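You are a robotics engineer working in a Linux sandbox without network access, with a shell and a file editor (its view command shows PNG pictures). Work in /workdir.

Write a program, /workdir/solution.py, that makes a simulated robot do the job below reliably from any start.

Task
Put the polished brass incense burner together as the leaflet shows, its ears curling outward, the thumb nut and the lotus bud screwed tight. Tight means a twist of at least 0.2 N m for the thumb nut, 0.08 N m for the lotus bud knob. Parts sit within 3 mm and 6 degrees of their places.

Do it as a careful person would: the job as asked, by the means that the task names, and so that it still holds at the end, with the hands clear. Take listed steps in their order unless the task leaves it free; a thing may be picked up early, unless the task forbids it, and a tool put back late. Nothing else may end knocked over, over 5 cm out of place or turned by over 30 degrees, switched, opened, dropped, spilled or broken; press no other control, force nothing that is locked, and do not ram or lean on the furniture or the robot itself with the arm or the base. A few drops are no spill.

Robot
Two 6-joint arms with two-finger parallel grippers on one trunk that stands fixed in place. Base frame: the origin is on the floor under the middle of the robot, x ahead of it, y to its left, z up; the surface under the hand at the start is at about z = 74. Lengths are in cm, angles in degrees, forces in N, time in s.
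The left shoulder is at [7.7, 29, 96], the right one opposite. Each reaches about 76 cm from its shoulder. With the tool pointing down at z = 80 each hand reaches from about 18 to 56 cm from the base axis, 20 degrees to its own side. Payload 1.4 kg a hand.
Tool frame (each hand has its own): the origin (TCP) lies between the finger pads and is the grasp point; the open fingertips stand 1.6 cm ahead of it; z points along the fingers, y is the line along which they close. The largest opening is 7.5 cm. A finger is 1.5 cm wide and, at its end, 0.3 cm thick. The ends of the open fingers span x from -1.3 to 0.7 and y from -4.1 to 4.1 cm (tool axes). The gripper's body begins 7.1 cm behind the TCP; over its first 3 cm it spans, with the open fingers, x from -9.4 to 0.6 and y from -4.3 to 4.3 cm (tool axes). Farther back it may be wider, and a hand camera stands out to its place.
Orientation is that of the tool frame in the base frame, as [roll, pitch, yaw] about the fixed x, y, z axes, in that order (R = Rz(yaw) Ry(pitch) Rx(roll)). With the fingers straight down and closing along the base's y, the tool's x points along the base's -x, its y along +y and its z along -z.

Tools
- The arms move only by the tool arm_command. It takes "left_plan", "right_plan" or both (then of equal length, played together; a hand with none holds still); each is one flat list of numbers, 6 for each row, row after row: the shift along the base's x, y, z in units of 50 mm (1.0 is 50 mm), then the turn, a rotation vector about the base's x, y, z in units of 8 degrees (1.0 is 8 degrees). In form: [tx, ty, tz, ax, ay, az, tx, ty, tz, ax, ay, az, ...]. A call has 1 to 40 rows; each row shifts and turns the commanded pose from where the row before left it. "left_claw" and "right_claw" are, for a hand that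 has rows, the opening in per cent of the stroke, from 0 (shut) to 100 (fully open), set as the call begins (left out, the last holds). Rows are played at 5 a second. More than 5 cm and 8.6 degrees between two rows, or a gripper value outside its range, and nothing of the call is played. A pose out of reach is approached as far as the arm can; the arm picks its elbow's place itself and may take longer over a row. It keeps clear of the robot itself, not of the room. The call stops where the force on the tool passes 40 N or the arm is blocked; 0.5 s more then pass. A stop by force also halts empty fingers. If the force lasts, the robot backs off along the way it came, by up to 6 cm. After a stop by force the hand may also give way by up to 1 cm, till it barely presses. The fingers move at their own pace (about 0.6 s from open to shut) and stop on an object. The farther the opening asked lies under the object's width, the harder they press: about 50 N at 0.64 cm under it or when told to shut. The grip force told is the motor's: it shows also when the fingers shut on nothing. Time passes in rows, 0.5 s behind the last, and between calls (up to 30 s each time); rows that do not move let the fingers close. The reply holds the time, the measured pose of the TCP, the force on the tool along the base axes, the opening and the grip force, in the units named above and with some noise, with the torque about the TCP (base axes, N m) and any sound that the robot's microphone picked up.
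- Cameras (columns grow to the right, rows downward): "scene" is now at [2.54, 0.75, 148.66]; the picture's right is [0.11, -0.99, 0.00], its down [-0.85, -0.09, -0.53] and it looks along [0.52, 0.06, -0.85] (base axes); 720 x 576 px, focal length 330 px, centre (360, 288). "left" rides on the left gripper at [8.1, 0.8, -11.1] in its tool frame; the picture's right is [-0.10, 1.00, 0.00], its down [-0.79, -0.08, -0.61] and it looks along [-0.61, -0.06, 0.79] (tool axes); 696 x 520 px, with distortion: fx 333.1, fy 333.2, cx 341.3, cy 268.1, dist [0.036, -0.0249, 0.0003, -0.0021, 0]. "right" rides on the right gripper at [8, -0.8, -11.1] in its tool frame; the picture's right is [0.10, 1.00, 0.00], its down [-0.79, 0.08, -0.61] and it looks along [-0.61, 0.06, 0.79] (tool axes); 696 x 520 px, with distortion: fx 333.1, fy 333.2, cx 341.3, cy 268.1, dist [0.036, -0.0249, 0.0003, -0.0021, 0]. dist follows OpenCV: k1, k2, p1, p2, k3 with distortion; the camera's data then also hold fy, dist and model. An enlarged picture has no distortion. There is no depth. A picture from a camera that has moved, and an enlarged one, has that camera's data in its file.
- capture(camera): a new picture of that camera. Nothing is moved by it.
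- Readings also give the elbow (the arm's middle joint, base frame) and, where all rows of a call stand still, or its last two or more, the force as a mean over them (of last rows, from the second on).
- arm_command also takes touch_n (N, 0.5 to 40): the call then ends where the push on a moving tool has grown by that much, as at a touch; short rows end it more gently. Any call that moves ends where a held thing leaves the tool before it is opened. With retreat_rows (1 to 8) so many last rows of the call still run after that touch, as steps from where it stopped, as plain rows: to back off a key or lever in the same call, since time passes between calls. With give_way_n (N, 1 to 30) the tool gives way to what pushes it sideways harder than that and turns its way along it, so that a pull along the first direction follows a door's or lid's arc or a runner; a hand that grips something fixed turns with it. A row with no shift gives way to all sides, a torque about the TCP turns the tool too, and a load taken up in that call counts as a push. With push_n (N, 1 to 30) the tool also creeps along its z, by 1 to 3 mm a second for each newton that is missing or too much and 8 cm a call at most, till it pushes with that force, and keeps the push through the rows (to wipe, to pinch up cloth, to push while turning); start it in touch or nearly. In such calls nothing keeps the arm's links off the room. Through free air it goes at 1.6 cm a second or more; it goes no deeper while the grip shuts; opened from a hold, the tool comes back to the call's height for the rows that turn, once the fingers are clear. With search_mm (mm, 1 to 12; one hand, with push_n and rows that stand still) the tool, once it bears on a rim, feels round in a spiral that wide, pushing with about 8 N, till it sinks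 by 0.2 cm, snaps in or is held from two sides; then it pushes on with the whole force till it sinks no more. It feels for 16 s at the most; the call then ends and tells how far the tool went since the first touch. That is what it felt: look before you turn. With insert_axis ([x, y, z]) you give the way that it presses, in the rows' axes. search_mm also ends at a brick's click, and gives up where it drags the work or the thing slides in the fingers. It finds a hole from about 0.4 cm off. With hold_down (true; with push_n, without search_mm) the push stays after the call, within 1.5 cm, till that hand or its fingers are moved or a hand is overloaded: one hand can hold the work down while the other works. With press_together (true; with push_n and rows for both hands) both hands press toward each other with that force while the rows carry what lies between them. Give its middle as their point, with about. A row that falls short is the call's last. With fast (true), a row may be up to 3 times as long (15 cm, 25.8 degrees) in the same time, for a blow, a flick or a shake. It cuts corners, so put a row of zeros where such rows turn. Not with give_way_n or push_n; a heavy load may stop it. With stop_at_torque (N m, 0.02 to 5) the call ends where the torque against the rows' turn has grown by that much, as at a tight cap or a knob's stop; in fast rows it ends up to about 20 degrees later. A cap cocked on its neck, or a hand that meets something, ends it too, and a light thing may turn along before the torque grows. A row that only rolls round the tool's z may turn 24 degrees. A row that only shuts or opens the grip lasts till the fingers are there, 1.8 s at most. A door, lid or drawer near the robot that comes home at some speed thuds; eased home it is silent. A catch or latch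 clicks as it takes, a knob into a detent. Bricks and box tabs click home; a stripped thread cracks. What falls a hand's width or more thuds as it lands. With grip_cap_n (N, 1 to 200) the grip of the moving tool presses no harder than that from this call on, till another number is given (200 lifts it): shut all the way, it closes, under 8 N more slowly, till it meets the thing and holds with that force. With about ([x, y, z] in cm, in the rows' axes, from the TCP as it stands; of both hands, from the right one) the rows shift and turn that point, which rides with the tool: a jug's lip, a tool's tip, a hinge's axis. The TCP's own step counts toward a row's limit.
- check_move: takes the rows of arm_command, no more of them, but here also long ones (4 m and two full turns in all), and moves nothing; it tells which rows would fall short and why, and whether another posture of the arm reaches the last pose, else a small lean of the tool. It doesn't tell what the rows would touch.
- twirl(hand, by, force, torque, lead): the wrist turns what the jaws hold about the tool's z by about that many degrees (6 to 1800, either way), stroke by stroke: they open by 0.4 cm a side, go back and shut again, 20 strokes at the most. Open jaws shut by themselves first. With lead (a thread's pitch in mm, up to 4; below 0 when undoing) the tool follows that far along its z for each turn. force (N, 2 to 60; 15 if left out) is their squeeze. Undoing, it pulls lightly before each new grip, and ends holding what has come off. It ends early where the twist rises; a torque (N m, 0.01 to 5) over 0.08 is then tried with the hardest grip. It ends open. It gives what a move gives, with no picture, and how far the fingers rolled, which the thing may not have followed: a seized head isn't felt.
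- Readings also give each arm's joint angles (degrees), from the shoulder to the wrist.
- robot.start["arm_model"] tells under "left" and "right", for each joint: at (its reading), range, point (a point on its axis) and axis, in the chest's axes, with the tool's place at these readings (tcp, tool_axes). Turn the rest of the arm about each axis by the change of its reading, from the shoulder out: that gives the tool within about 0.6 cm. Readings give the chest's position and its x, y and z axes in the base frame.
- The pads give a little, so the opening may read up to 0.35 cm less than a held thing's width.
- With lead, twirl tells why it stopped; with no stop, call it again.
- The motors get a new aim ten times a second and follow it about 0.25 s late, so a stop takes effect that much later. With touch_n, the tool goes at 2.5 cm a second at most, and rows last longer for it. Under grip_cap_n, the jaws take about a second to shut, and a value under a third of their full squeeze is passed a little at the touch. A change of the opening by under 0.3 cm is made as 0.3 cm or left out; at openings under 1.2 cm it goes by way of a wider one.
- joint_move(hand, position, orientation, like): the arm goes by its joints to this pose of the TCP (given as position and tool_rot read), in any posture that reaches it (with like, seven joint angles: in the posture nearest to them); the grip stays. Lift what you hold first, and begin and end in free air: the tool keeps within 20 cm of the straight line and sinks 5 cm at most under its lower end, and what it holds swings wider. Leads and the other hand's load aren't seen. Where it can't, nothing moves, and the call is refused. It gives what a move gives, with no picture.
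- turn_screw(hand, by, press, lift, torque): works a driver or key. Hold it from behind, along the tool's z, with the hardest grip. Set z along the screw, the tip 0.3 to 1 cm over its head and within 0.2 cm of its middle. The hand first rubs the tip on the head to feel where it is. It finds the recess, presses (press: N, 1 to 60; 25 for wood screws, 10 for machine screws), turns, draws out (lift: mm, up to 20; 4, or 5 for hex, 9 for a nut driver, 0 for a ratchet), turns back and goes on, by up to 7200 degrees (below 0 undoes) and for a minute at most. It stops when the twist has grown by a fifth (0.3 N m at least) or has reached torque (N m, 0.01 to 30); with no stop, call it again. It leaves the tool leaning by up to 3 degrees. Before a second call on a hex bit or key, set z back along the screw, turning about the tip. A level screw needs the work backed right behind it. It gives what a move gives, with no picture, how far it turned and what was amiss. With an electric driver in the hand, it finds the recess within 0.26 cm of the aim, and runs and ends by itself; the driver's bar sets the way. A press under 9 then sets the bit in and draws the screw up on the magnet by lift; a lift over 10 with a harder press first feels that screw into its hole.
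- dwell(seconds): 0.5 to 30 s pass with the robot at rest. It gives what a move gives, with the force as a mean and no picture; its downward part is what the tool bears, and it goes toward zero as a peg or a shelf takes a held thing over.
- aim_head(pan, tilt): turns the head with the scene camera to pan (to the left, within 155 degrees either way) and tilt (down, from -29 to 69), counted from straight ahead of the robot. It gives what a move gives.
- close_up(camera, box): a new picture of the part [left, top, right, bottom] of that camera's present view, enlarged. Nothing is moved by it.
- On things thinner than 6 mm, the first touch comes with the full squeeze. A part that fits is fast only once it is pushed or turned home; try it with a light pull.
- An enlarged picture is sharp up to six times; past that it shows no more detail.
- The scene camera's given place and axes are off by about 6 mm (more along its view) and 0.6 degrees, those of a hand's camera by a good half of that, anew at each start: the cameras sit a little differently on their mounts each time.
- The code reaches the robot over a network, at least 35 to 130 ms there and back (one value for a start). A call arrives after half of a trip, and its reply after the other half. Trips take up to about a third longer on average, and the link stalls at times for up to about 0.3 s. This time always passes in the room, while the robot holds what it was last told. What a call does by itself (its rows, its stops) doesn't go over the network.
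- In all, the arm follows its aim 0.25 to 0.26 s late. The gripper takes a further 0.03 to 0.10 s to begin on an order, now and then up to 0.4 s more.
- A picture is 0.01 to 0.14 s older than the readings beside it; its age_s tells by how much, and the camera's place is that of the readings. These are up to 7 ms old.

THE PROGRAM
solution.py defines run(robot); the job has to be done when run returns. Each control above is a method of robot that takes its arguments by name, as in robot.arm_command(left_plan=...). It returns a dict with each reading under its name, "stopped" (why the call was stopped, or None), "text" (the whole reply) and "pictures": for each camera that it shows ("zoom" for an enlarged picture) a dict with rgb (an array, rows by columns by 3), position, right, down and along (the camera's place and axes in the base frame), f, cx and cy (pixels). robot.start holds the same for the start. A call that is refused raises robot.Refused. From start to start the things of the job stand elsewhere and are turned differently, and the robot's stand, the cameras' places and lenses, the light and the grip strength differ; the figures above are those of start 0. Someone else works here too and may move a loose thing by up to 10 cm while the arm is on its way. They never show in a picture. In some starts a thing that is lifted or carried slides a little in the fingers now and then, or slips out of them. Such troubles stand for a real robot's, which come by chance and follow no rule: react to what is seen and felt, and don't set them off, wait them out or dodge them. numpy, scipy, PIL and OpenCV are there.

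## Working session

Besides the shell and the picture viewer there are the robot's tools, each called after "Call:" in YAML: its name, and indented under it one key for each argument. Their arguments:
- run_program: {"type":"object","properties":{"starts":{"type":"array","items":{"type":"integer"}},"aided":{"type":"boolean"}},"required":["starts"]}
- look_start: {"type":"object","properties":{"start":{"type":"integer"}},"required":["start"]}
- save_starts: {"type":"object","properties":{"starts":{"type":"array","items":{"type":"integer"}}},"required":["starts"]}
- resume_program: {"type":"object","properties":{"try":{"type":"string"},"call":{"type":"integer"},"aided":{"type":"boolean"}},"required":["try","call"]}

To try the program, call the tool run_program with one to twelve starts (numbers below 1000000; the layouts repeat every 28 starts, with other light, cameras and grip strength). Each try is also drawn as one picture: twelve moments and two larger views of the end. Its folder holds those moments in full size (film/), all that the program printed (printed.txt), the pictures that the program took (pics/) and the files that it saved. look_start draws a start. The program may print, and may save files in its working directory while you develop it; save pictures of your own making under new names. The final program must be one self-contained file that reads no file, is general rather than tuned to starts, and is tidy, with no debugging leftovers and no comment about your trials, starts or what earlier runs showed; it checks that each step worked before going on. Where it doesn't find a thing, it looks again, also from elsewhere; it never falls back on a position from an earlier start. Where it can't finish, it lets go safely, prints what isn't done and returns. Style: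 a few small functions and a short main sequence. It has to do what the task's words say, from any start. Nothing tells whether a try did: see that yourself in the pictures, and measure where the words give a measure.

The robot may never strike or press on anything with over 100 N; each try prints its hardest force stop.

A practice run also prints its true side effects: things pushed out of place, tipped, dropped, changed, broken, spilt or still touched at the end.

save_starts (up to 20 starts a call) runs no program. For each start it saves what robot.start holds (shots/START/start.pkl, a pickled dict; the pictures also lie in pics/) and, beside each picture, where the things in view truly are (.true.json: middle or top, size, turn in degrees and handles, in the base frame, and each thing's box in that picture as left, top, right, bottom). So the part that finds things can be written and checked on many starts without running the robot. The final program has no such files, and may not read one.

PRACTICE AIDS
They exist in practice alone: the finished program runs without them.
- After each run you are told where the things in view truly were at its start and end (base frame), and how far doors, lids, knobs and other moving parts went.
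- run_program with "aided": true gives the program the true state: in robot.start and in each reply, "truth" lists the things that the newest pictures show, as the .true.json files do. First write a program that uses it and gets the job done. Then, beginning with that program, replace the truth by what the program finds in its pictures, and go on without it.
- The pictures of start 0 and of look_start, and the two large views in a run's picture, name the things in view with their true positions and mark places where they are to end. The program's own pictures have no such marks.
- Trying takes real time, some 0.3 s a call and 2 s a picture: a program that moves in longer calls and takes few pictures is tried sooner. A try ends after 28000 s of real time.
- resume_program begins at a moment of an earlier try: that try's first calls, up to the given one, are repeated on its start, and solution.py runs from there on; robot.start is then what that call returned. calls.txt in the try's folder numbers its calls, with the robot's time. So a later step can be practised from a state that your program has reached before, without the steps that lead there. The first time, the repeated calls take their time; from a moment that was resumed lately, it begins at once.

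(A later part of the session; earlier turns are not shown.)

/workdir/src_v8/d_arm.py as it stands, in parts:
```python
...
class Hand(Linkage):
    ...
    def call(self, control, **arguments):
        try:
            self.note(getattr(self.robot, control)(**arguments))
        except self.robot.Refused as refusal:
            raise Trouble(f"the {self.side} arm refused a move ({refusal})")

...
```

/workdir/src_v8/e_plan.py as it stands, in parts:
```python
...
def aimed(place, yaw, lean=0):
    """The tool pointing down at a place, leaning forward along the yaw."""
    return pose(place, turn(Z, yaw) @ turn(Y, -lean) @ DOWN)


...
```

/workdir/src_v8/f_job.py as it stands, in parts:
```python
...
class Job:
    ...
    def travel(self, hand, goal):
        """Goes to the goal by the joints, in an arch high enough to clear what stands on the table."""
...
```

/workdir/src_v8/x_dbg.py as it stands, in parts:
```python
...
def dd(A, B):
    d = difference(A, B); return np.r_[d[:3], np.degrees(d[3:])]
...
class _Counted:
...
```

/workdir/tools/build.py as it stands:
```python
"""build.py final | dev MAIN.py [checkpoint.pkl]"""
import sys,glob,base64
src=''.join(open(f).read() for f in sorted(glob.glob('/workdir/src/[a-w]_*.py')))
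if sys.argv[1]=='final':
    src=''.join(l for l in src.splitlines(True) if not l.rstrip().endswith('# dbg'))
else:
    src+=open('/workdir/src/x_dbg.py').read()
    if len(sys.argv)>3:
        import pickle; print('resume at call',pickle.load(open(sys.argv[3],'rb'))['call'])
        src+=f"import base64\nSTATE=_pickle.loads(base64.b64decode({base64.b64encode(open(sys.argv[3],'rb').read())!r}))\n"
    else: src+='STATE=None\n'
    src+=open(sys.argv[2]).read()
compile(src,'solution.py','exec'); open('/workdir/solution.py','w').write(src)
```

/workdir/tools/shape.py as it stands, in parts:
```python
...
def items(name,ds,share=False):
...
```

```bash
cd /workdir; cat src/d_b_sight.py src/c_z_find.py; cat tools/tplan.py
```

```text
# Seeing from the hands

LEEWAY = doubt(1, 1, 3, 3)  # of a hand view's pose


def shifted(view, bodies, others, starts, radius):
    """The view's poses, each shifted to where the bodies' edges match best, the likeliest first."""
    view.T, tries = starts[len(starts) // 2], []
    edges = outline(view, bodies, others)
    for view.T in starts:
        score, shift = best_shift(view, bodies[0], edges, radius)
        tries.append((score, pose(-shift) @ view.T))
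    return [T for _, T in sorted(tries, key=lambda t: -t[0])]


def register(view, bodies, others, radius, side=None, load=None):
    """Finds a hand view's true pose from bodies whose places are known, and from its hand's load as a side view shows it."""
    start, others, steps = view.T, [view.fingers, *others], np.linspace(-1, 1, 7) * radius
    carried = [Body(load.mesh, load.T)] if load else []

    def guesses():
        turns = [about(bodies[0].middle(), turn(Z, 2.5 * a) @ turn(start[:3, 0], 1.2 * b)) for a in steps for b in steps[::3]]
        starts = [T @ pose(0.65 * d * start[:3, 2]) @ start for T in turns for d in steps]
        yield from shifted(view, bodies, [load] * len(carried) + others, starts, radius)[:4]
        if load:
            ray = unit(carried[0].middle() - side.T[:3, 3])
            _, shift = best_shift(side, carried[0], outline(side, carried, bodies), radius)
            yield from shifted(view, bodies, [load, *others], [pose(shift + 0.6 * d * ray) @ start for d in steps], 0.1 * radius)[:2]

    best_fit(*(([view, side], [load, *bodies]) if load else ([view], bodies)), view, guesses(), LEEWAY, others, (20, 12, 6, 3))


def see_loose(view, part, others, radius):
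    """Finds a hand view's true pose from a part on the table, and how that part lies: it may be propped on something."""
    camera, start, middle, tries = view.T, part.T, part.middle(), []

    def guesses():
        turns = Rot.from_rotvec(np.radians(list(product(range(-40, 41, 16), range(-40, 41, 16), (-14, 0, 14))))).as_matrix()
        yield from likeliest(view, part, [about(middle, R) @ start for R in turns], [view.fingers], radius)[:8]

    for tipped in (False, True):
        if tipped:
            view.T, part.T = camera, start
            best_fit([view], [part], part, guesses(), doubt(1, 1, 10, 10), [view.fingers, *others], (20, 12, 6, 3))
            part.T = pose(middle - part.middle()) @ part.T
        register(view, [part], others, radius)
        if part.symmetry is BOTH and settable(part, part.T):
            part.T = likeliest(view, part, spun(part.T, within(85)), [view.fingers], 0.1)[0]
        loose = {view: doubt(1, 1, 2, 2), part: doubt(0.2, 0.2, 5 if part.base else 0.2, 5)}
        match = fit([view], [part], loose, [view.fingers, *others], (10, 6, 4, 2.5))
        if not tipped or is_brass(view, brass(view), part):
            tries.append((match, view.T, part.T))
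        if match.share > 0.72 or part.mesh is not part.shape or not part.base:
            break
    match, view.T, part.T = max(tries, key=lambda t: t[0].support)
    return match


def see_held(view, part):
    """Finds how the part lies in the fingers, which it may have slid or swung in."""
    pads, start = view.fingers.T @ pose(PAD * Z), part.T

    def guesses():
        swings = [pads @ pose(rotation=turn(Y, angle)) @ inv(pads) @ start for angle in range(-24, 25, 8)]
        yield from likeliest(view, part, [raised(T, -drop) for T in swings for drop in (0, 0.7, 1.4)], [view.fingers], 1)[:3]

    best_fit([view], [part], part, guesses(), doubt(0.3, 0.3, 4, 4), [view.fingers], (14, 8, 4))
    return Rider(view, part.mesh, part.T)


def locate(own, side, part, burner, held, radius):
    """Finds the true poses of a part at the burner and of the views of both hands. The burner's first body stays where it is."""
    register(side, burner, [own.fingers, part], max(radius, 2.5))
    if held:
        load = see_held(own, part)
        register(own, burner, [], radius, side, load)
        part.T = load.T
    else:
        register(own, [*burner, part], [], radius)
    loose = {own: LEEWAY, side: LEEWAY, part: doubt(0.3, 0.3, 3, 3), **{body: doubt(0.1, 0.1, 0.5, 2) for body in burner[1:]}}
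    return fit([own, side], [part, *burner], loose, [own.fingers, side.fingers], (14, 8, 4, 2.5))


# Finding the parts on the table

def brass(view):
    """1 where the picture shows brass over the table."""
    hue, saturation, value = cv2.split(cv2.cvtColor(cv2.GaussianBlur(view.rgb, (0, 0), 1.0), cv2.COLOR_RGB2HSV))
    x, y, _ = view.at_height(np.indices(view.size).T, TABLE).transpose(2, 0, 1)
    golden = (hue > 26) & (hue < 68) & (saturation > np.where(value > 235, 0.15, 0.35)) & (value > 45)
    return np.float32(golden & (x > 16) & (x < 74) & (y > -60) & (y < 65))


def silhouette(view, body, margin=0.0):
    mask = np.zeros(view.size[::-1], np.uint8)
    for face in np.int32(view.pixels(apply(body.T, body.mesh.faces)) + 0.5):
        cv2.fillConvexPoly(mask, face, 1)
    width = 2 * round(margin * view.f / view.depth(body.middle())) + 1
    return cv2.dilate(mask, np.ones((width, width), np.uint8)) > 0


def is_brass(view, mask, body):
    """Whether the body shows some brass, which an ear that mirrors the red board does along its edge alone."""
    return mask[silhouette(view, body)].sum() * (view.depth(body.middle()) / view.f) ** 2 > 0.6


def brass_spots(view, mask, size):
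    """The pixels round which the mask looks most like a lone patch of that size."""
    width = size * view.f / view.depth(view.at_height(view.size / 2, TABLE))
    near, around = (cv2.GaussianBlur(mask, (0, 0), k * width) for k in (0.3, 0.6))
    merit, spots = np.where(near > 0.1, 2 + near - (1.6 if size < 4 else 0.6) * around, 0).astype(np.float32), []
    while merit.max() > 0 and len(spots) < 2 + 25 / size:
        spots.append(cv2.minMaxLoc(merit)[3])
        cv2.circle(merit, spots[-1], int(max(0.6 * width, 40)), 0, -1)
    return np.array(spots).reshape(-1, 2)


def match(view, mask, mesh, T):
    """Fits the shape, starting from T and resting on the table. Gives a score and its pose."""
    body = Body(mesh, T)
    for reaches in ((8, 5), (4, 3, 2)):
        middle = body.middle()
        height = middle[2] - body.cloud()[:, 2].min() + TABLE + 0.4
        body.T = pose(view.at_height(view.pixels(middle), height) - middle) @ body.T
        shown = fit([view], [body], {body: doubt(1, 0.3, 4 if mesh.size > 9 else 8, 20)}, (), reaches).share
    beyond = mask[silhouette(view, body, 0.8) & ~silhouette(view, body, 0.2)].sum() / (mask[silhouette(view, body)].sum() + 1)
    return (shown - min(beyond, 1) / 2) * is_brass(view, mask, body), body.T


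def find(view, mask, last, rests, props=()):
    """The shape and pose that best match a brass patch, of the last known ones and of the ways a thing may rest or,
    less likely, be propped. The pose is None if none does."""
    spots = [spot for spot in brass_spots(view, mask, rests[0][0].breadth) if view.at_height(spot, TABLE + 3)[0] < 68]
    matches = [(0.5, rests[0][0], None)]
    if last.T is not None:
        score, T = match(view, mask, last.mesh, last.T)
        matches.append((score + 0.05, last.mesh, T))
    for count, (mesh, rotation, yaws) in enumerate([*rests, *props]):
        if max(m[0] for m in matches) > 0.75 and (mesh.size > 5 or len(matches) == 2):
            break
        lying = resting(mesh, rotation, yaws)
        height = apply(lying[0], mesh.middle)[2]
        poses = [pose(view.at_height(spot, TABLE + 0.4 + height) - height * Z) @ T for spot in spots for T in lying]
        for T in likeliest(view, Body(mesh), poses, (), 1.5 + 0.3 * mesh.size)[:4]:
            score, T = match(view, mask, mesh, T)
            matches.append((score - 0.06 * (count >= len(rests)), mesh, T))
    _, mesh, T = max(matches, key=lambda m: m[0])
    dbg('find', np.round(sorted([m[0] for m in matches])[::-1][:3], 2), level=2)  # dbg
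    if T is not None:
        mask[silhouette(view, Body(mesh, T), 0.4)] = 0
    return mesh, T


def head_view(robot):
    """The table in four enlarged pictures of the head camera, joined into one."""
    robot.aim_head(pan=0, tilt=58)
    whole = View(robot.capture(camera="scene")["pictures"]["scene"])
    (left, top), (right, _), (_, bottom) = whole.pixels(np.array([(80, 72, TABLE), (45, -50, TABLE), (17, 0, TABLE)])).astype(int).tolist()
    width = (right - left) // 10 * 5
    height = width * 4 // 5
    tiles = [[robot.close_up(camera="scene", box=[u, v, u + width, v + height])["pictures"]["zoom"] for u in (left, left + width)]
             for v in (top, top + height)]
    rgb = np.vstack([np.hstack([tile["rgb"] for tile in row]) for row in tiles])
    return View({**tiles[0][0], "rgb": rgb[:len(rgb) * (bottom - top) // (2 * height)]})


def bare_spots(view):
    """Places where the view shows the bare green table."""
    hue, saturation, _ = cv2.split(cv2.cvtColor(view.rgb, cv2.COLOR_RGB2HSV))
    bare = cv2.erode(np.uint8((hue > 75) & (hue < 200) & (saturation > 0.1)), np.ones((9, 9), np.uint8))
    ring = 3 * np.array([turn(Z, angle) @ X for angle in ROUND] + [0 * X])
    return [p for p in np.mgrid[26:48:5, -50:51:5, TABLE:TABLE + 1].reshape(3, -1).T
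            if bare[tuple(np.clip(view.pixels(p + ring), 0, view.size - 1).astype(int).T[::-1])].all()]
import sys; sys.path.insert(0,'/workdir/tools')
from dv import *
class R: pass
def mkjob(n,upto):
    r=R(); r.start=pickle.load(open(f'/workdir/shots/{n}/start.pkl','rb')); job=Job(r)
    for p,T in zip(job.parts,pickle.load(open(f'/workdir/cache/parts{n}.pkl','rb'))):
        p.T=T; p.mesh=p.rests[0][0]
    job.spots=[p for p in np.mgrid[26:48:5,-50:51:5,TABLE:TABLE+1].reshape(3,-1).T if (p[0]<37 or p[1]<-38) and -46<p[1]<46]
    job.plinth_miss()
    if upto: job.parts[0].T=WORK; job.built=[job.parts[0]]
    for p in job.parts[1:upto]:
        if p.mesh is not p.shape: job.holders.append(Body(Mesh(HOLDER),p.T))
        p.T=min(job.seats(p),key=lambda T:norm(difference(T,p.T)[3:])); p.mesh=p.shape; job.built.append(p)
    for h in job.hands:
        h.read=job.lookout(h) if upto else aimed([26,44*np.sign(h.base[1]),98],30*np.sign(h.base[1])); h.aim=h.angles(h.read)
    return job
def chain(job,p):
    for _ in range(5):
        t=time.time()
        try: plan=job.plan(p,job.hands)
        except Trouble as e: print('   ',e); return
        if time.time()-t>3: print(f'    {time.time()-t:.1f}s')
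        if plan.regrips==0: return
        p.T=settled(p,plan.goal)
if __name__=='__main__':
  for k in map(int,sys.argv[1].split(',')):
    for n in (map(int,sys.argv[2].split(',')) if len(sys.argv)>2 else range(12)):
        job=mkjob(n,k); p=job.parts[k]; print(n,p.middle().round(),p.T[:3,2].round(1),end=' '); chain(job,p)
```

```bash
cd /workdir; cat runs/045_start0/printed.txt | cut -c1-900; echo; cat runs/044_start0/printed.txt | cut -c1-700
```

```text
into 6.9 None [-1.75 25.46  0.73  9.86 18.19 57.75] | time_s: 6.9








left hand out of reach, approached as far as the arm can: row 2 (row 2: the arm would meet the other arm; short by 1.6 cm and 4.0 degrees)








left joints allow a turn about the tool's z of: [0.0, -90.0]



back 8.7 None [ 2.15 10.88  1.14  3.74  6.82 23.  ] | time_s: 8.7








left hand out of reach, approached as far as the arm can: row 6 (row 6: joint 4 at its end (1 is at the shoulder); short by 1.9 cm and 4.0 degrees)








left joints allow a turn about the tool's z of: [160.0, -90.0]



far 9.7 None [-19.22  -4.89  14.31   3.35   4.57  23.59] | time_s: 9.7








left hand out of reach, approached as far as the arm can: row 2 (row 2: joint 4 at its end (1 is at the shoulder); short by 2.4 cm and 2.0 degrees)








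left joints allow a turn about the tool's z of: [150.0, -90.0]



back 10.5 None [ 2.92 11.08  1.03  3.63  6.64 23.91] | time_s: 10.5








left hand out of reach, approached as far as the arm can: row 1 (row 1: joint 4 at its end (1 is at the shoulder); short by 1.0 cm and 1.0 degrees)








left joints allow a turn about the tool's z of: [160.0, -90.0]



['stopped', 'text', 'time_s', 'left_position', 'left_tool_rot', 'left_ft_force', 'left_torque', 'left_finger_gap', 'left_gripper_force', 'left_joint angles', 'left_elbow', 'left hand out of reach, approached as far as the arm can', 'right_position', 'right_tool_rot', 'right_ft_force', 'right_torque', 'right_finger_gap', 'right_gripper_force', 'right_joint angles', 'right_elbow', "left joints allow a turn about the tool's z of", 'chest position', 'chest axes', 'head pan, tilt', 'truth', 'pictures']

into 6.8 None [-1.8  25.47  0.75  9.93 18.27 57.65] | 
back 8.6 None [ 2.11 10.84  1.11  3.73  6.91 22.79] | 
far 9.6 None [-19.18  -4.76  14.31   3.44   4.6   23.78] | 
back 10.4 None [ 2.86 11.26  1.03  3.69  6.86 23.9 ] | 
joint 11.4 None [ 0.2   0.09 -0.03  0.3   0.    0.3 ] | 
back 14.9 None [-0.02  0.04 -0.08  0.1   0.2   0.2 ] | 
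```

```bash
cd /workdir; cat > tools/exp8.py <<'EOF'
import re
def run(robot):
    robot = _Counted(robot)
    job = Job(robot); L, R = job.hands
    for p in job.parts: p.T=None
    home=L.read
    def raw(tag, rows):
        t=L.reply['time_s']
        L.call('arm_command', left_plan=np.ravel(rows).tolist())
        k=[v for k,v in L.reply.items() if 'out of reach' in k]
        print(tag, len(rows), 'rows', round(L.reply['time_s']-t,1), 's', L.reply['stopped'], k, dd(home,L.read))
        return int(re.findall(r'\d+', k[0].split('(')[0])[-1]) if k else len(rows)
    def there_and_back(tag, step, calls):
        n=0
        for _ in range(calls):
            m=raw(tag,[step]*40); n+=m
            if m<40: break
        while n>0:
            m=raw(' back',[-np.array(step)]*min(n,40)); n-=m
    there_and_back('far fast',[0.6,0,0,0,0,0],1)
    there_and_back('far slow',[0.08,0,0,0,0,0],3)
    job.travel(R, aimed([32, -8, 98], 20, 0))
    there_and_back('other fast',[0,-0.5,0,0,0,0],1)
    there_and_back('other slow',[0,-0.05,0,0,0,0],2)
    there_and_back('roll',[0,0,0,0,0,0.5],2)
    raw('in and out',[[0,-0.3,0,0,0,0]]*7+[[0,0.3,0,0,0,0]]*7)
EOF
python3 tools/build.py dev tools/exp8.py
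```

```text
(no output)
```

Call:
run_program:
  starts: [0]
  aided: true

```text
start 0: the program ran to its end; ended at 61 s after 14 calls; force stops 0; side effects: none; picture: runs/046_start0/film.png
truly, at the start (base frame, cm): brass plinth middle [52.0, 9.6, 79.0], turned -109.0 degrees; burner stem middle [35.3, 36.2, 76.4], turned -44.0 degrees; burner bowl middle [54.5, 43.6, 78.1], turned -156.0 degrees; burner ear middle [57.2, -10.1, 78.3], turned 90.0 degrees; burner ear middle [57.2, -19.9, 78.3], turned -90.0 degrees; pierced burner lid middle [42.3, -10.9, 77.6], turned -60.0 degrees; thumb nut middle [50.5, -22.5, 76.3], turned -90.0 degrees; lotus bud knob middle [59.1, -32.1, 75.4], turned 91.0 degrees; long red lacquer board middle [49.3, 33.6, 74.4], turned -86.0 degrees; square red lacquer board middle [51.0, -15.0, 75.3], turned -90.0 degrees
truly, at the end (base frame, cm): brass plinth middle [52.0, 9.6, 79.0], turned -109.0 degrees; burner stem middle [35.3, 36.2, 76.4], turned -44.0 degrees; burner bowl middle [54.5, 43.6, 78.1], turned -156.0 degrees; burner ear middle [57.2, -10.1, 78.3], turned 90.0 degrees; burner ear middle [57.2, -19.9, 78.3], turned -90.0 degrees; pierced burner lid middle [42.3, -10.9, 77.6], turned -60.0 degrees; thumb nut middle [50.5, -22.5, 76.3], turned -90.0 degrees; lotus bud knob middle [59.1, -32.1, 75.4], turned 91.0 degrees; square red lacquer board middle [51.0, -15.0, 75.3], turned -90.0 degrees; long red lacquer board middle [49.3, 33.6, 74.4], turned -86.0 degrees; incense burner leaflet middle [73.7, 0.9, 87.3], turned -92.0 degrees
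far fast 40 rows 2.2 s None ['row 4 (row 4: joint 4 at its end (1 is at the shoulder); short by 1.5 cm and 0.0 degrees)'] [10.47 -0.13  0.    0.   -0.5   0.2 ]
 back 4 rows 1.4 s None [] [-1.44  0.27 -0.17  0.3   0.4  -0.2 ]
far slow 40 rows 7.2 s None ['row 33 (row 33: joint 4 at its end (1 is at the shoulder); short by 0.5 cm and 0.0 degrees)'] [11.17 -0.11 -0.13 -0.2  -1.1   0.2 ]
 back 33 rows 7.1 s None [] [-1.97  0.16 -0.42  0.    0.    0.  ]
other fast 40 rows 6.8 s None ['row 4 (row 4: the arm would meet the other arm; short by 2.4 cm and 0.0 degrees)'] [-2.18 -7.03 -0.27 -0.2  -0.2   0.5 ]
 back 4 rows 1.4 s None [] [-1.97  2.28 -0.48  0.1  -0.2   0.2 ]
other slow 40 rows 8.6 s None [] [-2.2  -7.01 -0.34  0.   -0.    0.6 ]
other slow 40 rows 1.3 s None ['row 4 (row 4: the arm would meet the other arm; short by 0.3 cm and 0.0 degrees)'] [-2.19 -7.01 -0.33  0.   -0.    0.6 ]
 back 40 rows 8.6 s None [] [-1.97  2.23 -0.46  0.2  -0.2   0.3 ]
 back 4 rows 1.4 s None [] [-1.93  3.28 -0.47  0.2  -0.3   0.2 ]
roll 40 rows 5.5 s None ['row 25 (row 25: joint 6 at its end (1 is at the shoulder); short by 0.2 cm and 3.0 degrees)'] [-1.68  3.38 -0.38 -0.05 -0.56 96.5 ]
 back 25 rows 5.6 s None [] [-2.17  3.88 -0.6   0.29 -0.41 -2.3 ]
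in and out 14 rows 3.4 s None [] [-1.8   3.46 -0.64  0.4  -0.01 -2.8 ]
```

```bash
cd /workdir; grep -v -E '^ +\. (find|plans)' runs/043_start16/log.txt | cut -c1-190 | sed -n 1,150p
```

```text
      . travel right [ 26. -44.  98.] [-35.   7.  83.  92.   1.  -4.] [2.5, 2.5, 2.5, 2.5, 2.5, 2.5]
[335 32s] burner [ 0.07  0.1   0.07 -0.35  0.11  0.39]
[335 59s] survey 54 [('second', [56.0, -4.0, 77.0, -0.9]), ('lid', [42.0, -1.0, 77.0, 1.0]), ('lotus ', [43.0, -12.0, 76.0, 1.0])]
[335 59s] CHECKPOINT at335 call 335
[335 60s] plan second ear 0.7 right 0 use 1 [ 17  61  51  50 -25 101] [  71  118    0  202   31 -149] [27. -3. 83.] [0. 0. 1.]
      . travel right [48.15 -6.17 83.13] [ 15.  42.  79.  42. -26.  99.] [2.5, 2.5, 2.5, 2.5, 2.5, 2.5]
      .    guesses [0.27 0.3  0.9 ] [-40. -31. 168.]
[338 98s] look second ear 0.9 jump [-0.97  0.02 -0.37  0.1  -0.14 -0.87] part [55.6  -3.7  77.48] [ 0.28 -0.35 -0.9 ] -0.252 
[338 99s] plan second ear 0.7 right 0 use 1 [ 17  64  43  56 -25 100] [  71  118    0  204   32 -148] [27. -3. 83.] [0. 0. 1.]
[342 117s] grip second ear 0.48 52.8 [ 0.16  0.26 -0.17  0.1  -0.11 -0.11]
[343 123s] REPLY stopped in row 12 (right hand): the held thing left the tool; the commanded pose is now the measured one [('stopped in row 12 (right hand)', 'the held thing left the tool; t
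[343 123s] TROUBLE the right arm was stopped in row 12 (right hand): the held thing left the tool; the commanded pose is now the measured one
      . travel right [ 26. -44.  98.] [-35.  10.  79.  93.   1.  -6.] [2.5, 2.5, 2.5, 2.5, 2.5, 2.5]
[354 157s] burner [ 0.03 -0.02  0.   -0.   -0.   -0.12]
[354 160s] survey 54 [('second', [56.0, -4.0, 77.0, -0.91]), ('lid', [42.0, -1.0, 77.0, 1.0]), ('lotus ', [43.0, -12.0, 76.0, 1.0])]
[354 160s] CHECKPOINT at354 call 354
[354 161s] plan second ear 0.57 right 0 use 1 [ 17  70  31  66 -26  98] [  71  118    0  204   32 -148] [27. -3. 83.] [0. 0. 1.]
      . travel right [48.77 -6.27 83.64] [ 14.  47.  66.  55. -27.  96.] [2.5, 2.5, 2.5, 2.5, 2.5, 2.5]
      .    guesses [0.86] [145.]
[357 178s] look second ear 0.89 jump [-0.28 -0.14  0.07  1.28 -0.88 -0.46] part [55.81 -3.72 77.51] [ 0.23 -0.35 -0.91] -0.192 
[357 201s] plan second ear 0.39 right 1 use 2 [ 26  49  75  11 -20 -45] [ -6  64  46  74 -23  12] [ 50. -26.  76.] [-0.8  0.5 -0.3]
      . travel right [57.14 -8.22 85.09] [ 18.  44.  70.  23. -26. -51.] [2.4, 2.5, 2.5, 2.5, 2.5, 2.5]
      .    guesses [0.85] [128.]
[359 241s] look second ear 0.82 jump [ 0.12  0.95 -0.45 -0.02 -0.26  0.6 ] part [55.83 -3.68 77.47] [ 0.24 -0.33 -0.91] -0.198 
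[359 256s] plan second ear 0.66 right 1 use 2 [ 17  68  33  62 -51 -78] [ -5  57  56  65 -23  -2] [ 50. -25.  76.] [-0.9  0.1 -0.3]
      . travel right [49.49 -8.22 81.58] [ 12.  49.  65.  55. -53. -85.] [2.5, 2.5, 2.5, 2.5, 2.5, 2.5]
      .    guesses [0.29 0.91] [-26. 127.]
[361 279s] look second ear 0.92 jump [ 0.14 -0.48  0.04  1.82 -0.29 -0.11] part [55.8  -3.79 77.56] [ 0.23 -0.37 -0.9 ] -0.191 
[361 305s] plan second ear 0.5 right 1 use 2 [ 18  69  30  64 -47 -77] [ -3  57  55  66 -21  -1] [ 50. -25.  76.] [-0.9  0.1 -0.3]
[367 346s] grip second ear 0.48 52.8 [ 0.23  0.5   0.16  0.32 -0.68 -0.13]
[368 351s] lift 0.48 [-0.1   0.44  0.1   0.11  0.03  0.1 ]
      . travel right [ 48.37 -25.32  79.52] [ -3.  55.  53.  71. -21.  -1.] [1.8, 2.5, 2.5, 2.5, 2.5, 2.5]
[370 368s]    sink 1.76 [-0.11 -0.03  1.57  0.03  0.34 -0.1 ] 0.48
[371 373s]    sink 0.37 [-0.12 -0.    0.19 -0.08  0.15 -0.12] 0.48
[372 379s]    sink -1.01 [ 0.1  -0.01 -0.52  0.52 -0.17 -0.48] 0.48
[373 387s]    sink -1.72 [ 0.1   0.02 -0.58  0.84 -0.07 -0.74] 0.48
      .    guesses [0.07 0.11 0.93] [-135. -120.  211.]
[377 399s] look second ear 0.93 jump [-0.5   1.79  0.9  -2.55  2.06 -7.52] part [ 46.1  -24.93  74.27] [-0.94  0.34  0.  ] 1.0 
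[377 400s] plan second ear 0.7 right 0 use 1 [ 5 54 62 56  7 14] [  75   58  146  -94   50 -171] [27. -3. 83.] [0. 0. 1.]
      . travel right [ 48.07 -25.51  80.83] [ 6. 46. 63. 63.  7. 14.] [2.5, 2.5, 2.5, 2.5, 2.5, 2.5]
      .    guesses [0.25 0.93] [-50. 169.]
[380 408s] look second ear 0.93 jump [ 0.43  0.73  0.94 -3.65  2.71  3.07] part [ 46.73 -26.59  74.23] [-0.99  0.17 -0.01] 1.0 
[380 409s] plan second ear 0.7 right 0 use 1 [ 3 51 70 48  4 15] [  74   59  145  -93   51 -164] [27. -3. 83.] [0. 0. 1.]
      .    guesses [0.74] [140.]
[382 415s] look second ear 0.78 jump [ 0.14  0.05  0.01 -2.93  2.   -0.85] part [ 46.72 -26.55  74.35] [-0.98  0.18  0.05] 0.997 
[386 431s] grip second ear 0.79 53.0 [-0.1  -0.09  0.1  -0.3   0.26 -0.16]
[387 436s] REPLY stopped in row 13 (right hand): the held thing left the tool; the commanded pose is now the measured one [('stopped in row 13 (right hand)', 'the held thing left the tool; t
[387 436s] TROUBLE the right arm was stopped in row 13 (right hand): the held thing left the tool; the commanded pose is now the measured one
      . travel left [ 16.  56. 102.] [ 68.  17.  62. 102.  -1.   2.] [2.5, 2.5, 2.5, 2.5, 2.5, 2.5]
      . travel right [ 16. -56. 102.] [-74.  13.  67.  99.  -2.  -4.] [2.5, 2.5, 2.5, 2.5, 2.5, 2.5]
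[399 475s] burner [0.01 0.01 0.   0.   0.   0.04]
[399 478s] survey 50 [('second', [46.0, -29.0, 75.0, 0.06]), ('lid', [42.0, -1.0, 77.0, 1.0]), ('lotus ', [43.0, -12.0, 76.0, 1.0])]
[399 478s] CHECKPOINT at399 call 399
[399 480s] plan second ear 0.7 right 0 use 1 [-2 59 54 66 -2 16] [  73   79  135 -122   50 -177] [27. -3. 83.] [0. 0. 1.]
      . travel left [26. 44. 98.] [33.  9. 82. 91. -1.  5.] [2.5, 2.5, 2.5, 2.5, 2.5, 2.5]
      . travel right [ 49.1  -27.95  81.22] [-2. 54. 50. 75. -2. 16.] [2.5, 2.5, 2.5, 2.5, 2.5, 2.5]
      .    guesses [0.16 0.8 ] [-78. 130.]
[403 505s] look second ear 0.8 jump [-0.98 -0.42  0.33 -0.2  -1.91 -3.17] part [ 46.41 -28.52  74.61] [-0.96  0.28  0.02] 1.0 
[403 506s] plan second ear 0.7 right 0 use 1 [-2 64 44 72 -2 13] [  72   78  135 -120   47 -177] [27. -3. 83.] [0. 0. 1.]
      .    guesses [0.32 0.77] [-32. 163.]
[405 512s] look second ear 0.74 jump [ 0.04 -0.3  -0.05 -0.2  -1.87  0.02] part [ 46.41 -28.52  74.61] [-0.96  0.28 -0.01] 1.0 
[408 527s] grip second ear 0.82 52.6 [ 0.09 -0.04  0.15 -0.12 -0.37 -0.23]
[409 537s] lift 0.82 [-0.1  -0.35  0.1  -0.47 -0.01 -0.29]
[409 541s] meeting 1.18 1.2 (array([ 36., -25.,  87.]), array([-27.,  37., 110.,  55., -66.,  69.]))
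      . travel right [ 36. -25.  87.] [-27.  37. 110.  55. -66.  69.] [2.4, 2.5, 2.5, 2.5, 2.5, 2.5]
[410 558s] plan second ear 1.18 left 0 use 0 [-70  45  60  25 -23  42] [-64  -1 133   0   3  93] [27. -3. 83.] [0. 0. 1.]
      . travel left [ 31.09 -17.99  94.67] [-73.  35.  70.  26. -25.  40.] [2.5, 2.5, 2.5, 2.5, 2.5, 2.5]
      .    guesses [0.19 0.21 0.69 0.71] [-65. -55.  95.  99.]
      .    guesses [0.2  0.22 0.64 0.45 0.32 0.39 0.29 0.34 0.35 0.3 ] [-58. -57.  88.  12. -27.  -1. -46. -14. -15. -35.]
      .    guesses [0.2  0.22 0.71] [-63. -58.  98.]
[413 575s] look second ear 0.69 jump [-1.29 -0.72 -0.54  1.53  2.   -0.63] part [ 35.46 -22.59  88.67] [0.15 0.36 0.92] 0.383 
[413 575s] plan second ear 1.18 left 0 use 0 [-69  49  51  34 -26  39] [-61  -3 135  -3   3  95] [27. -3. 83.] [0. 0. 1.]
      .    guesses [0.22 0.76] [-57. 111.]
[415 584s] look second ear 0.75 jump [ 0.05  0.25 -0.19  0.4   0.27 -0.  ] part [ 35.45 -22.59  88.67] [0.15 0.36 0.92] 0.382 
[419 607s] grip second ear 2.26 53.2 [-0.02 -0.03 -0.08 -0.04  0.17  0.02]
      . travel right [ 26. -44.  98.] [-38.  10.  81.  92.  -2.  -9.] [2.5, 2.5, 2.5, 2.5, 2.3, 2.1]
[423 633s] FETCHED 0 2
      . travel left [50.34  4.05 84.36] [-31.  35. 106. -14.  13. 102.] [1.6, 1.9, 1.8, 1.8, 1.8, 1.8]
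      . travel left [26. 44. 98.] [33.  9. 82. 91. -1.  5.] [2.2, 1.5, 0.8, 0.7, 1.8, 2.1]
[434 666s] burner [ 0.   -0.02  0.   -0.    0.   -0.01]
[434 671s] survey 54 [('second', [55.0, -2.0, 75.0, -0.05]), ('lid', [42.0, -1.0, 77.0, 1.0]), ('lotus ', [43.0, -12.0, 76.0, 1.0])]
[434 671s] CHECKPOINT at434 call 434
[434 684s] plan second ear 0.06 left 1 use 2 [-33  71  36  39  16  21] [-37  35 104  28 -38 -69] [32. 14. 74.] [ 1.  -0.2  0. ]
      . travel left [52.59 -1.35 80.02] [-31.  57.  52.  36.  17.  23.] [2.0, 2.0, 2.0, 2.0, 2.0, 1.9]
      .    guesses [0.23 0.24 0.8 ] [-67. -62. 170.]
[437 710s] look second ear 0.8 jump [-0.15 -0.74 -0.53 -0.88  1.25  0.03] part [54.64 -1.95 74.55] [-0.27 -0.96 -0.  ] 1.0 
[437 721s] plan second ear 0.06 left 1 use 2 [-32  68  39  37  15  22] [-36  34 106  26 -39 -67] [32. 14. 74.] [ 1.  -0.2  0. ]
      .    guesses [0.75] [149.]
[439 735s] look second ear 0.78 jump [ 0.05  0.1   0.01  0.09 -0.17  0.3 ] part [54.64 -1.96 74.56] [-0.27 -0.96 -0.  ] 1.0 
[443 751s] grip second ear 2.21 52.7 [ 0.31 -0.42  0.06 -0.42 -0.21  0.33]
[444 756s] lift 2.21 [-0.03 -0.23 -0.41  0.    0.11  0.04]
      . travel left [38.3  15.08 78.47] [-36.  29. 105.  33. -39. -67.] [1.3, 1.6, 1.6, 1.6, 1.6, 1.6]
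[446 771s]    sink 1.86 [0.04 0.11 1.83 0.2  0.07 0.07] 2.21
[447 781s]    sink 0.63 [-0.   -0.    0.6   0.02  0.06 -0.06] 2.21
[448 790s]    sink -0.6 [ 0.23 -0.09 -0.25  0.08 -0.41 -0.44] 2.21
[449 796s]    sink -1.45 [ 0.44 -0.03 -0.5   0.87 -1.06 -0.73] 2.21
      .    guesses [0.19 0.25 0.83] [-81. -57. 183.]
[453 807s] look second ear 0.83 jump [ 0.71 -0.31  0.46 -1.78 -2.5   3.03] part [36.44 14.94 74.26] [ 0.99 -0.17 -0.  ] 1.0 
[453 830s] plan second ear 0.7 left 1 use 2 [-29  33 103  31 -24 -58] [-30  34 101  34 -25 -63] [32. 14. 74.] [ 1.  -0.2  0. ]
      . travel left [36.17 14.1  80.48] [-33.  24. 103.  42. -25. -62.] [2.5, 2.5, 2.5, 2.5, 2.5, 2.5]
      .    guesses [0.32 0.85] [-30. 174.]
[456 851s] look second ear 0.83 jump [-0.14  0.4   0.41 -1.47 -2.99 -2.22] part [35.59 15.38 74.26] [ 0.97 -0.26 -0.01] 1.0 
[456 874s] plan second ear 0.7 left 1 use 2 [-30  36  98  38 -25 -61] [-30  38  95  41 -26 -66] [32. 14. 74.] [ 1.  -0.2  0. ]
      .    guesses [0.78] [175.]
[458 897s] look second ear 0.8 jump [ 0.13  0.04 -0.05  0.34 -0.88 -0.64] part [35.59 15.38 74.27] [ 0.97 -0.26 -0.  ] 1.0 
[461 905s] grip second ear 2.18 53.5 [ 0.4  -0.18 -0.03 -0.6  -0.18 -0.61]
[462 911s] lift 2.18 [ 0.05 -0.14  0.02 -0.11  0.02 -0.14]
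      . travel left [38.56 15.3  78.54] [-30.  34.  93.  48. -25. -67.] [2.5, 2.5, 2.5, 2.5, 2.5, 2.5]
[464 922s]    sink 1.89 [ 0.04  0.06  1.82  0.19 -0.11 -0.07] 2.18
[465 928s]    sink 0.62 [ 0.01  0.08  0.62  0.14 -0.04 -0.28] 2.18
[466 933s]    sink -0.58 [ 0.11  0.07 -0.02 -0.33 -0.31 -0.45] 2.18
[467 939s]    sink -1.22 [ 0.17  0.03 -0.04  0.08 -0.25 -0.76] 2.16
      .    guesses [0.29 0.8 ] [-51. 188.]
[471 950s] look second ear 0.83 jump [ 0.21  0.06  0.06 -1.05  0.36  7.61] part [36.18 14.96 74.3 ] [ 0.98 -0.18  0.01] 1.0 
[471 975s] plan second ear 0.7 left 1 use 2 [-24  42  87  48 -11 -53] [-40  39  93  41  -5 -19] [29. 13. 74.] [ 0.3 -0.9  0. ]
      . travel left [37.73 14.41 80.83] [-26.  34.  86.  57. -11. -55.] [2.5, 2.5, 2.5, 2.5, 2.5, 2.5]
      .    guesses [0.57 0.85] [ 64. 175.]
[474 1006s] look second ear 0.86 jump [ 0.23  0.32 -0.16 -0.47 -0.32 -2.03] part [36.16 15.12 74.26] [ 0.94 -0.34 -0.01] 1.0 
[474 1029s] plan second ear 0.7 left 1 use 2 [-25  42  86  50 -12 -56] [-41  39  92  42  -6 -21] [29. 13. 74.] [ 0.3 -0.9  0. ]
      .    guesses [0.83] [200.]
[476 1057s] look second ear 0.83 jump [-0.02 -0.18  0.12 -0.4  -0.17 -0.42] part [36.16 15.12 74.26] [ 0.94 -0.34 -0.  ] 1.0 
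[479 1067s] grip second ear 2.18 53.3 [ 0.29 -0.13  0.07 -0.65 -0.59 -0.12]
[480 1073s] lift 2.18 [-0.05  0.04 -0.76  0.51  0.03 -0.01]
      . travel left [32.62  7.9  78.47] [-40.  35.  90.  48.  -6. -22.] [2.4, 2.5, 2.5, 2.5, 2.5, 2.5]
[482 1089s]    sink 2.11 [-0.06 -0.01  1.99  0.17  0.03  0.2 ] 2.18
[483 1095s]    sink 0.79 [-0.07  0.05  0.72 -0.08 -0.11 -0.03] 2.18
[484 1103s]    sink -0.48 [ 0.03 -0.1   0.21  0.34  0.16 -0.09] 2.18
      .    guesses [0.59 0.86] [ 82. 207.]
[488 1119s] look second ear 0.87 jump [ 0.42 -0.05 -0.05  0.1   0.71  6.6 ] part [31.02  9.89 74.3 ] [ 0.34 -0.94  0.01] 1.0 
[488 1120s] plan second ear 0.7 right 0 use 1 [ 59  66  41  67 -12 -46] [  74   56  146  -88   46 -163] [27. -3. 83.] [0. 0. 1.]
      . travel left [26. 44. 98.] [33. 12. 78. 95. -1.  1.] [2.5, 2.5, 2.5, 2.5, 2.5, 2.5]
      . travel right [29.3  10.79 80.83] [ 58.  59.  42.  73. -12. -47.] [2.5, 2.5, 2.5, 2.5, 2.5, 2.5]
      .    guesses [0.06 0.15 0.79] [-116.  -85.  153.]
[492 1137s] look second ear 0.8 jump [ 1.37  1.87 -0.86  2.78  0.9  -0.09] part [30.86 10.04 74.21] [ 0.27 -0.96 -0.01] 1.0 
[492 1138s] plan second ear 0.7 right 0 use 1 [ 60  61  49  66  -9 -46] [  75   58  152  -95   47 -166] [27. -3. 83.] [0. 0. 1.]
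      .    guesses [0.28 0.77] [-47. 154.]
[494 1145s] look second ear 0.82 jump [ 0.1   0.28 -0.18  0.1  -0.55  0.7 ] part [30.87 10.04 74.2 ] [ 0.27 -0.96 -0.  ] 1.0 
[497 1156s] grip second ear 0.77 53.0 [ 0.1   0.35  0.19  0.55 -0.79 -0.31]
[498 1164s] lift 0.77 [-0.04 -0.1   0.09 -0.32  0.06 -0.09]
[498 1171s] meeting 0.99 1.2 (array([ 46., -25.,  87.]), array([-10.,  29.,  87.,  65., -25., 100.]))
      . travel right [ 46. -25.  87.] [-10.  29.  87.  65. -25. 100.] [0.3, 0.1, 0.9, 2.5, 2.5, 2.5]
[500 1195s] plan second ear 0.99 left 0 use 0 [-52  48  75 -17   7  31] [-56  -1 128  12  20  96] [27. -3. 83.] [0. 0. 1.]
      . travel left [ 42.73 -14.51  90.17] [-51.  38.  92. -24.   8.  32.] [2.5, 2.5, 2.4, 2.4, 2.4, 2.4]
      .    guesses [0.15 0.15 0.8 ] [-90. -89. 148.]
[503 1207s] look second ear 0.8 jump [ 1.43 -0.68 -1.03  3.14 -3.65 -0.91] part [ 45.75 -22.15  87.39] [0.27 0.74 0.62] 0.786 
[503 1207s] plan second ear 0.99 left 0 use 0 [-52  44  80 -19   7  26] [-55  -6 130  12  22  91] [27. -3. 83.] [0. 0. 1.]
      .    guesses [0.8] [152.]
[505 1213s] look second ear 0.83 jump [-0.12 -0.18  0.07  0.78  1.    0.21] part [ 45.75 -22.16  87.4 ] [0.27 0.74 0.62] 0.784 
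[507 1219s] grip second ear 2.21 53.3 [-0.09  0.07 -0.15  0.01  0.13  0.32]
      . travel right [ 26. -44.  98.] [-37.   7.  83.  95.  -0.  -7.] [2.5, 2.5, 2.5, 2.5, 2.5, 2.5]
```

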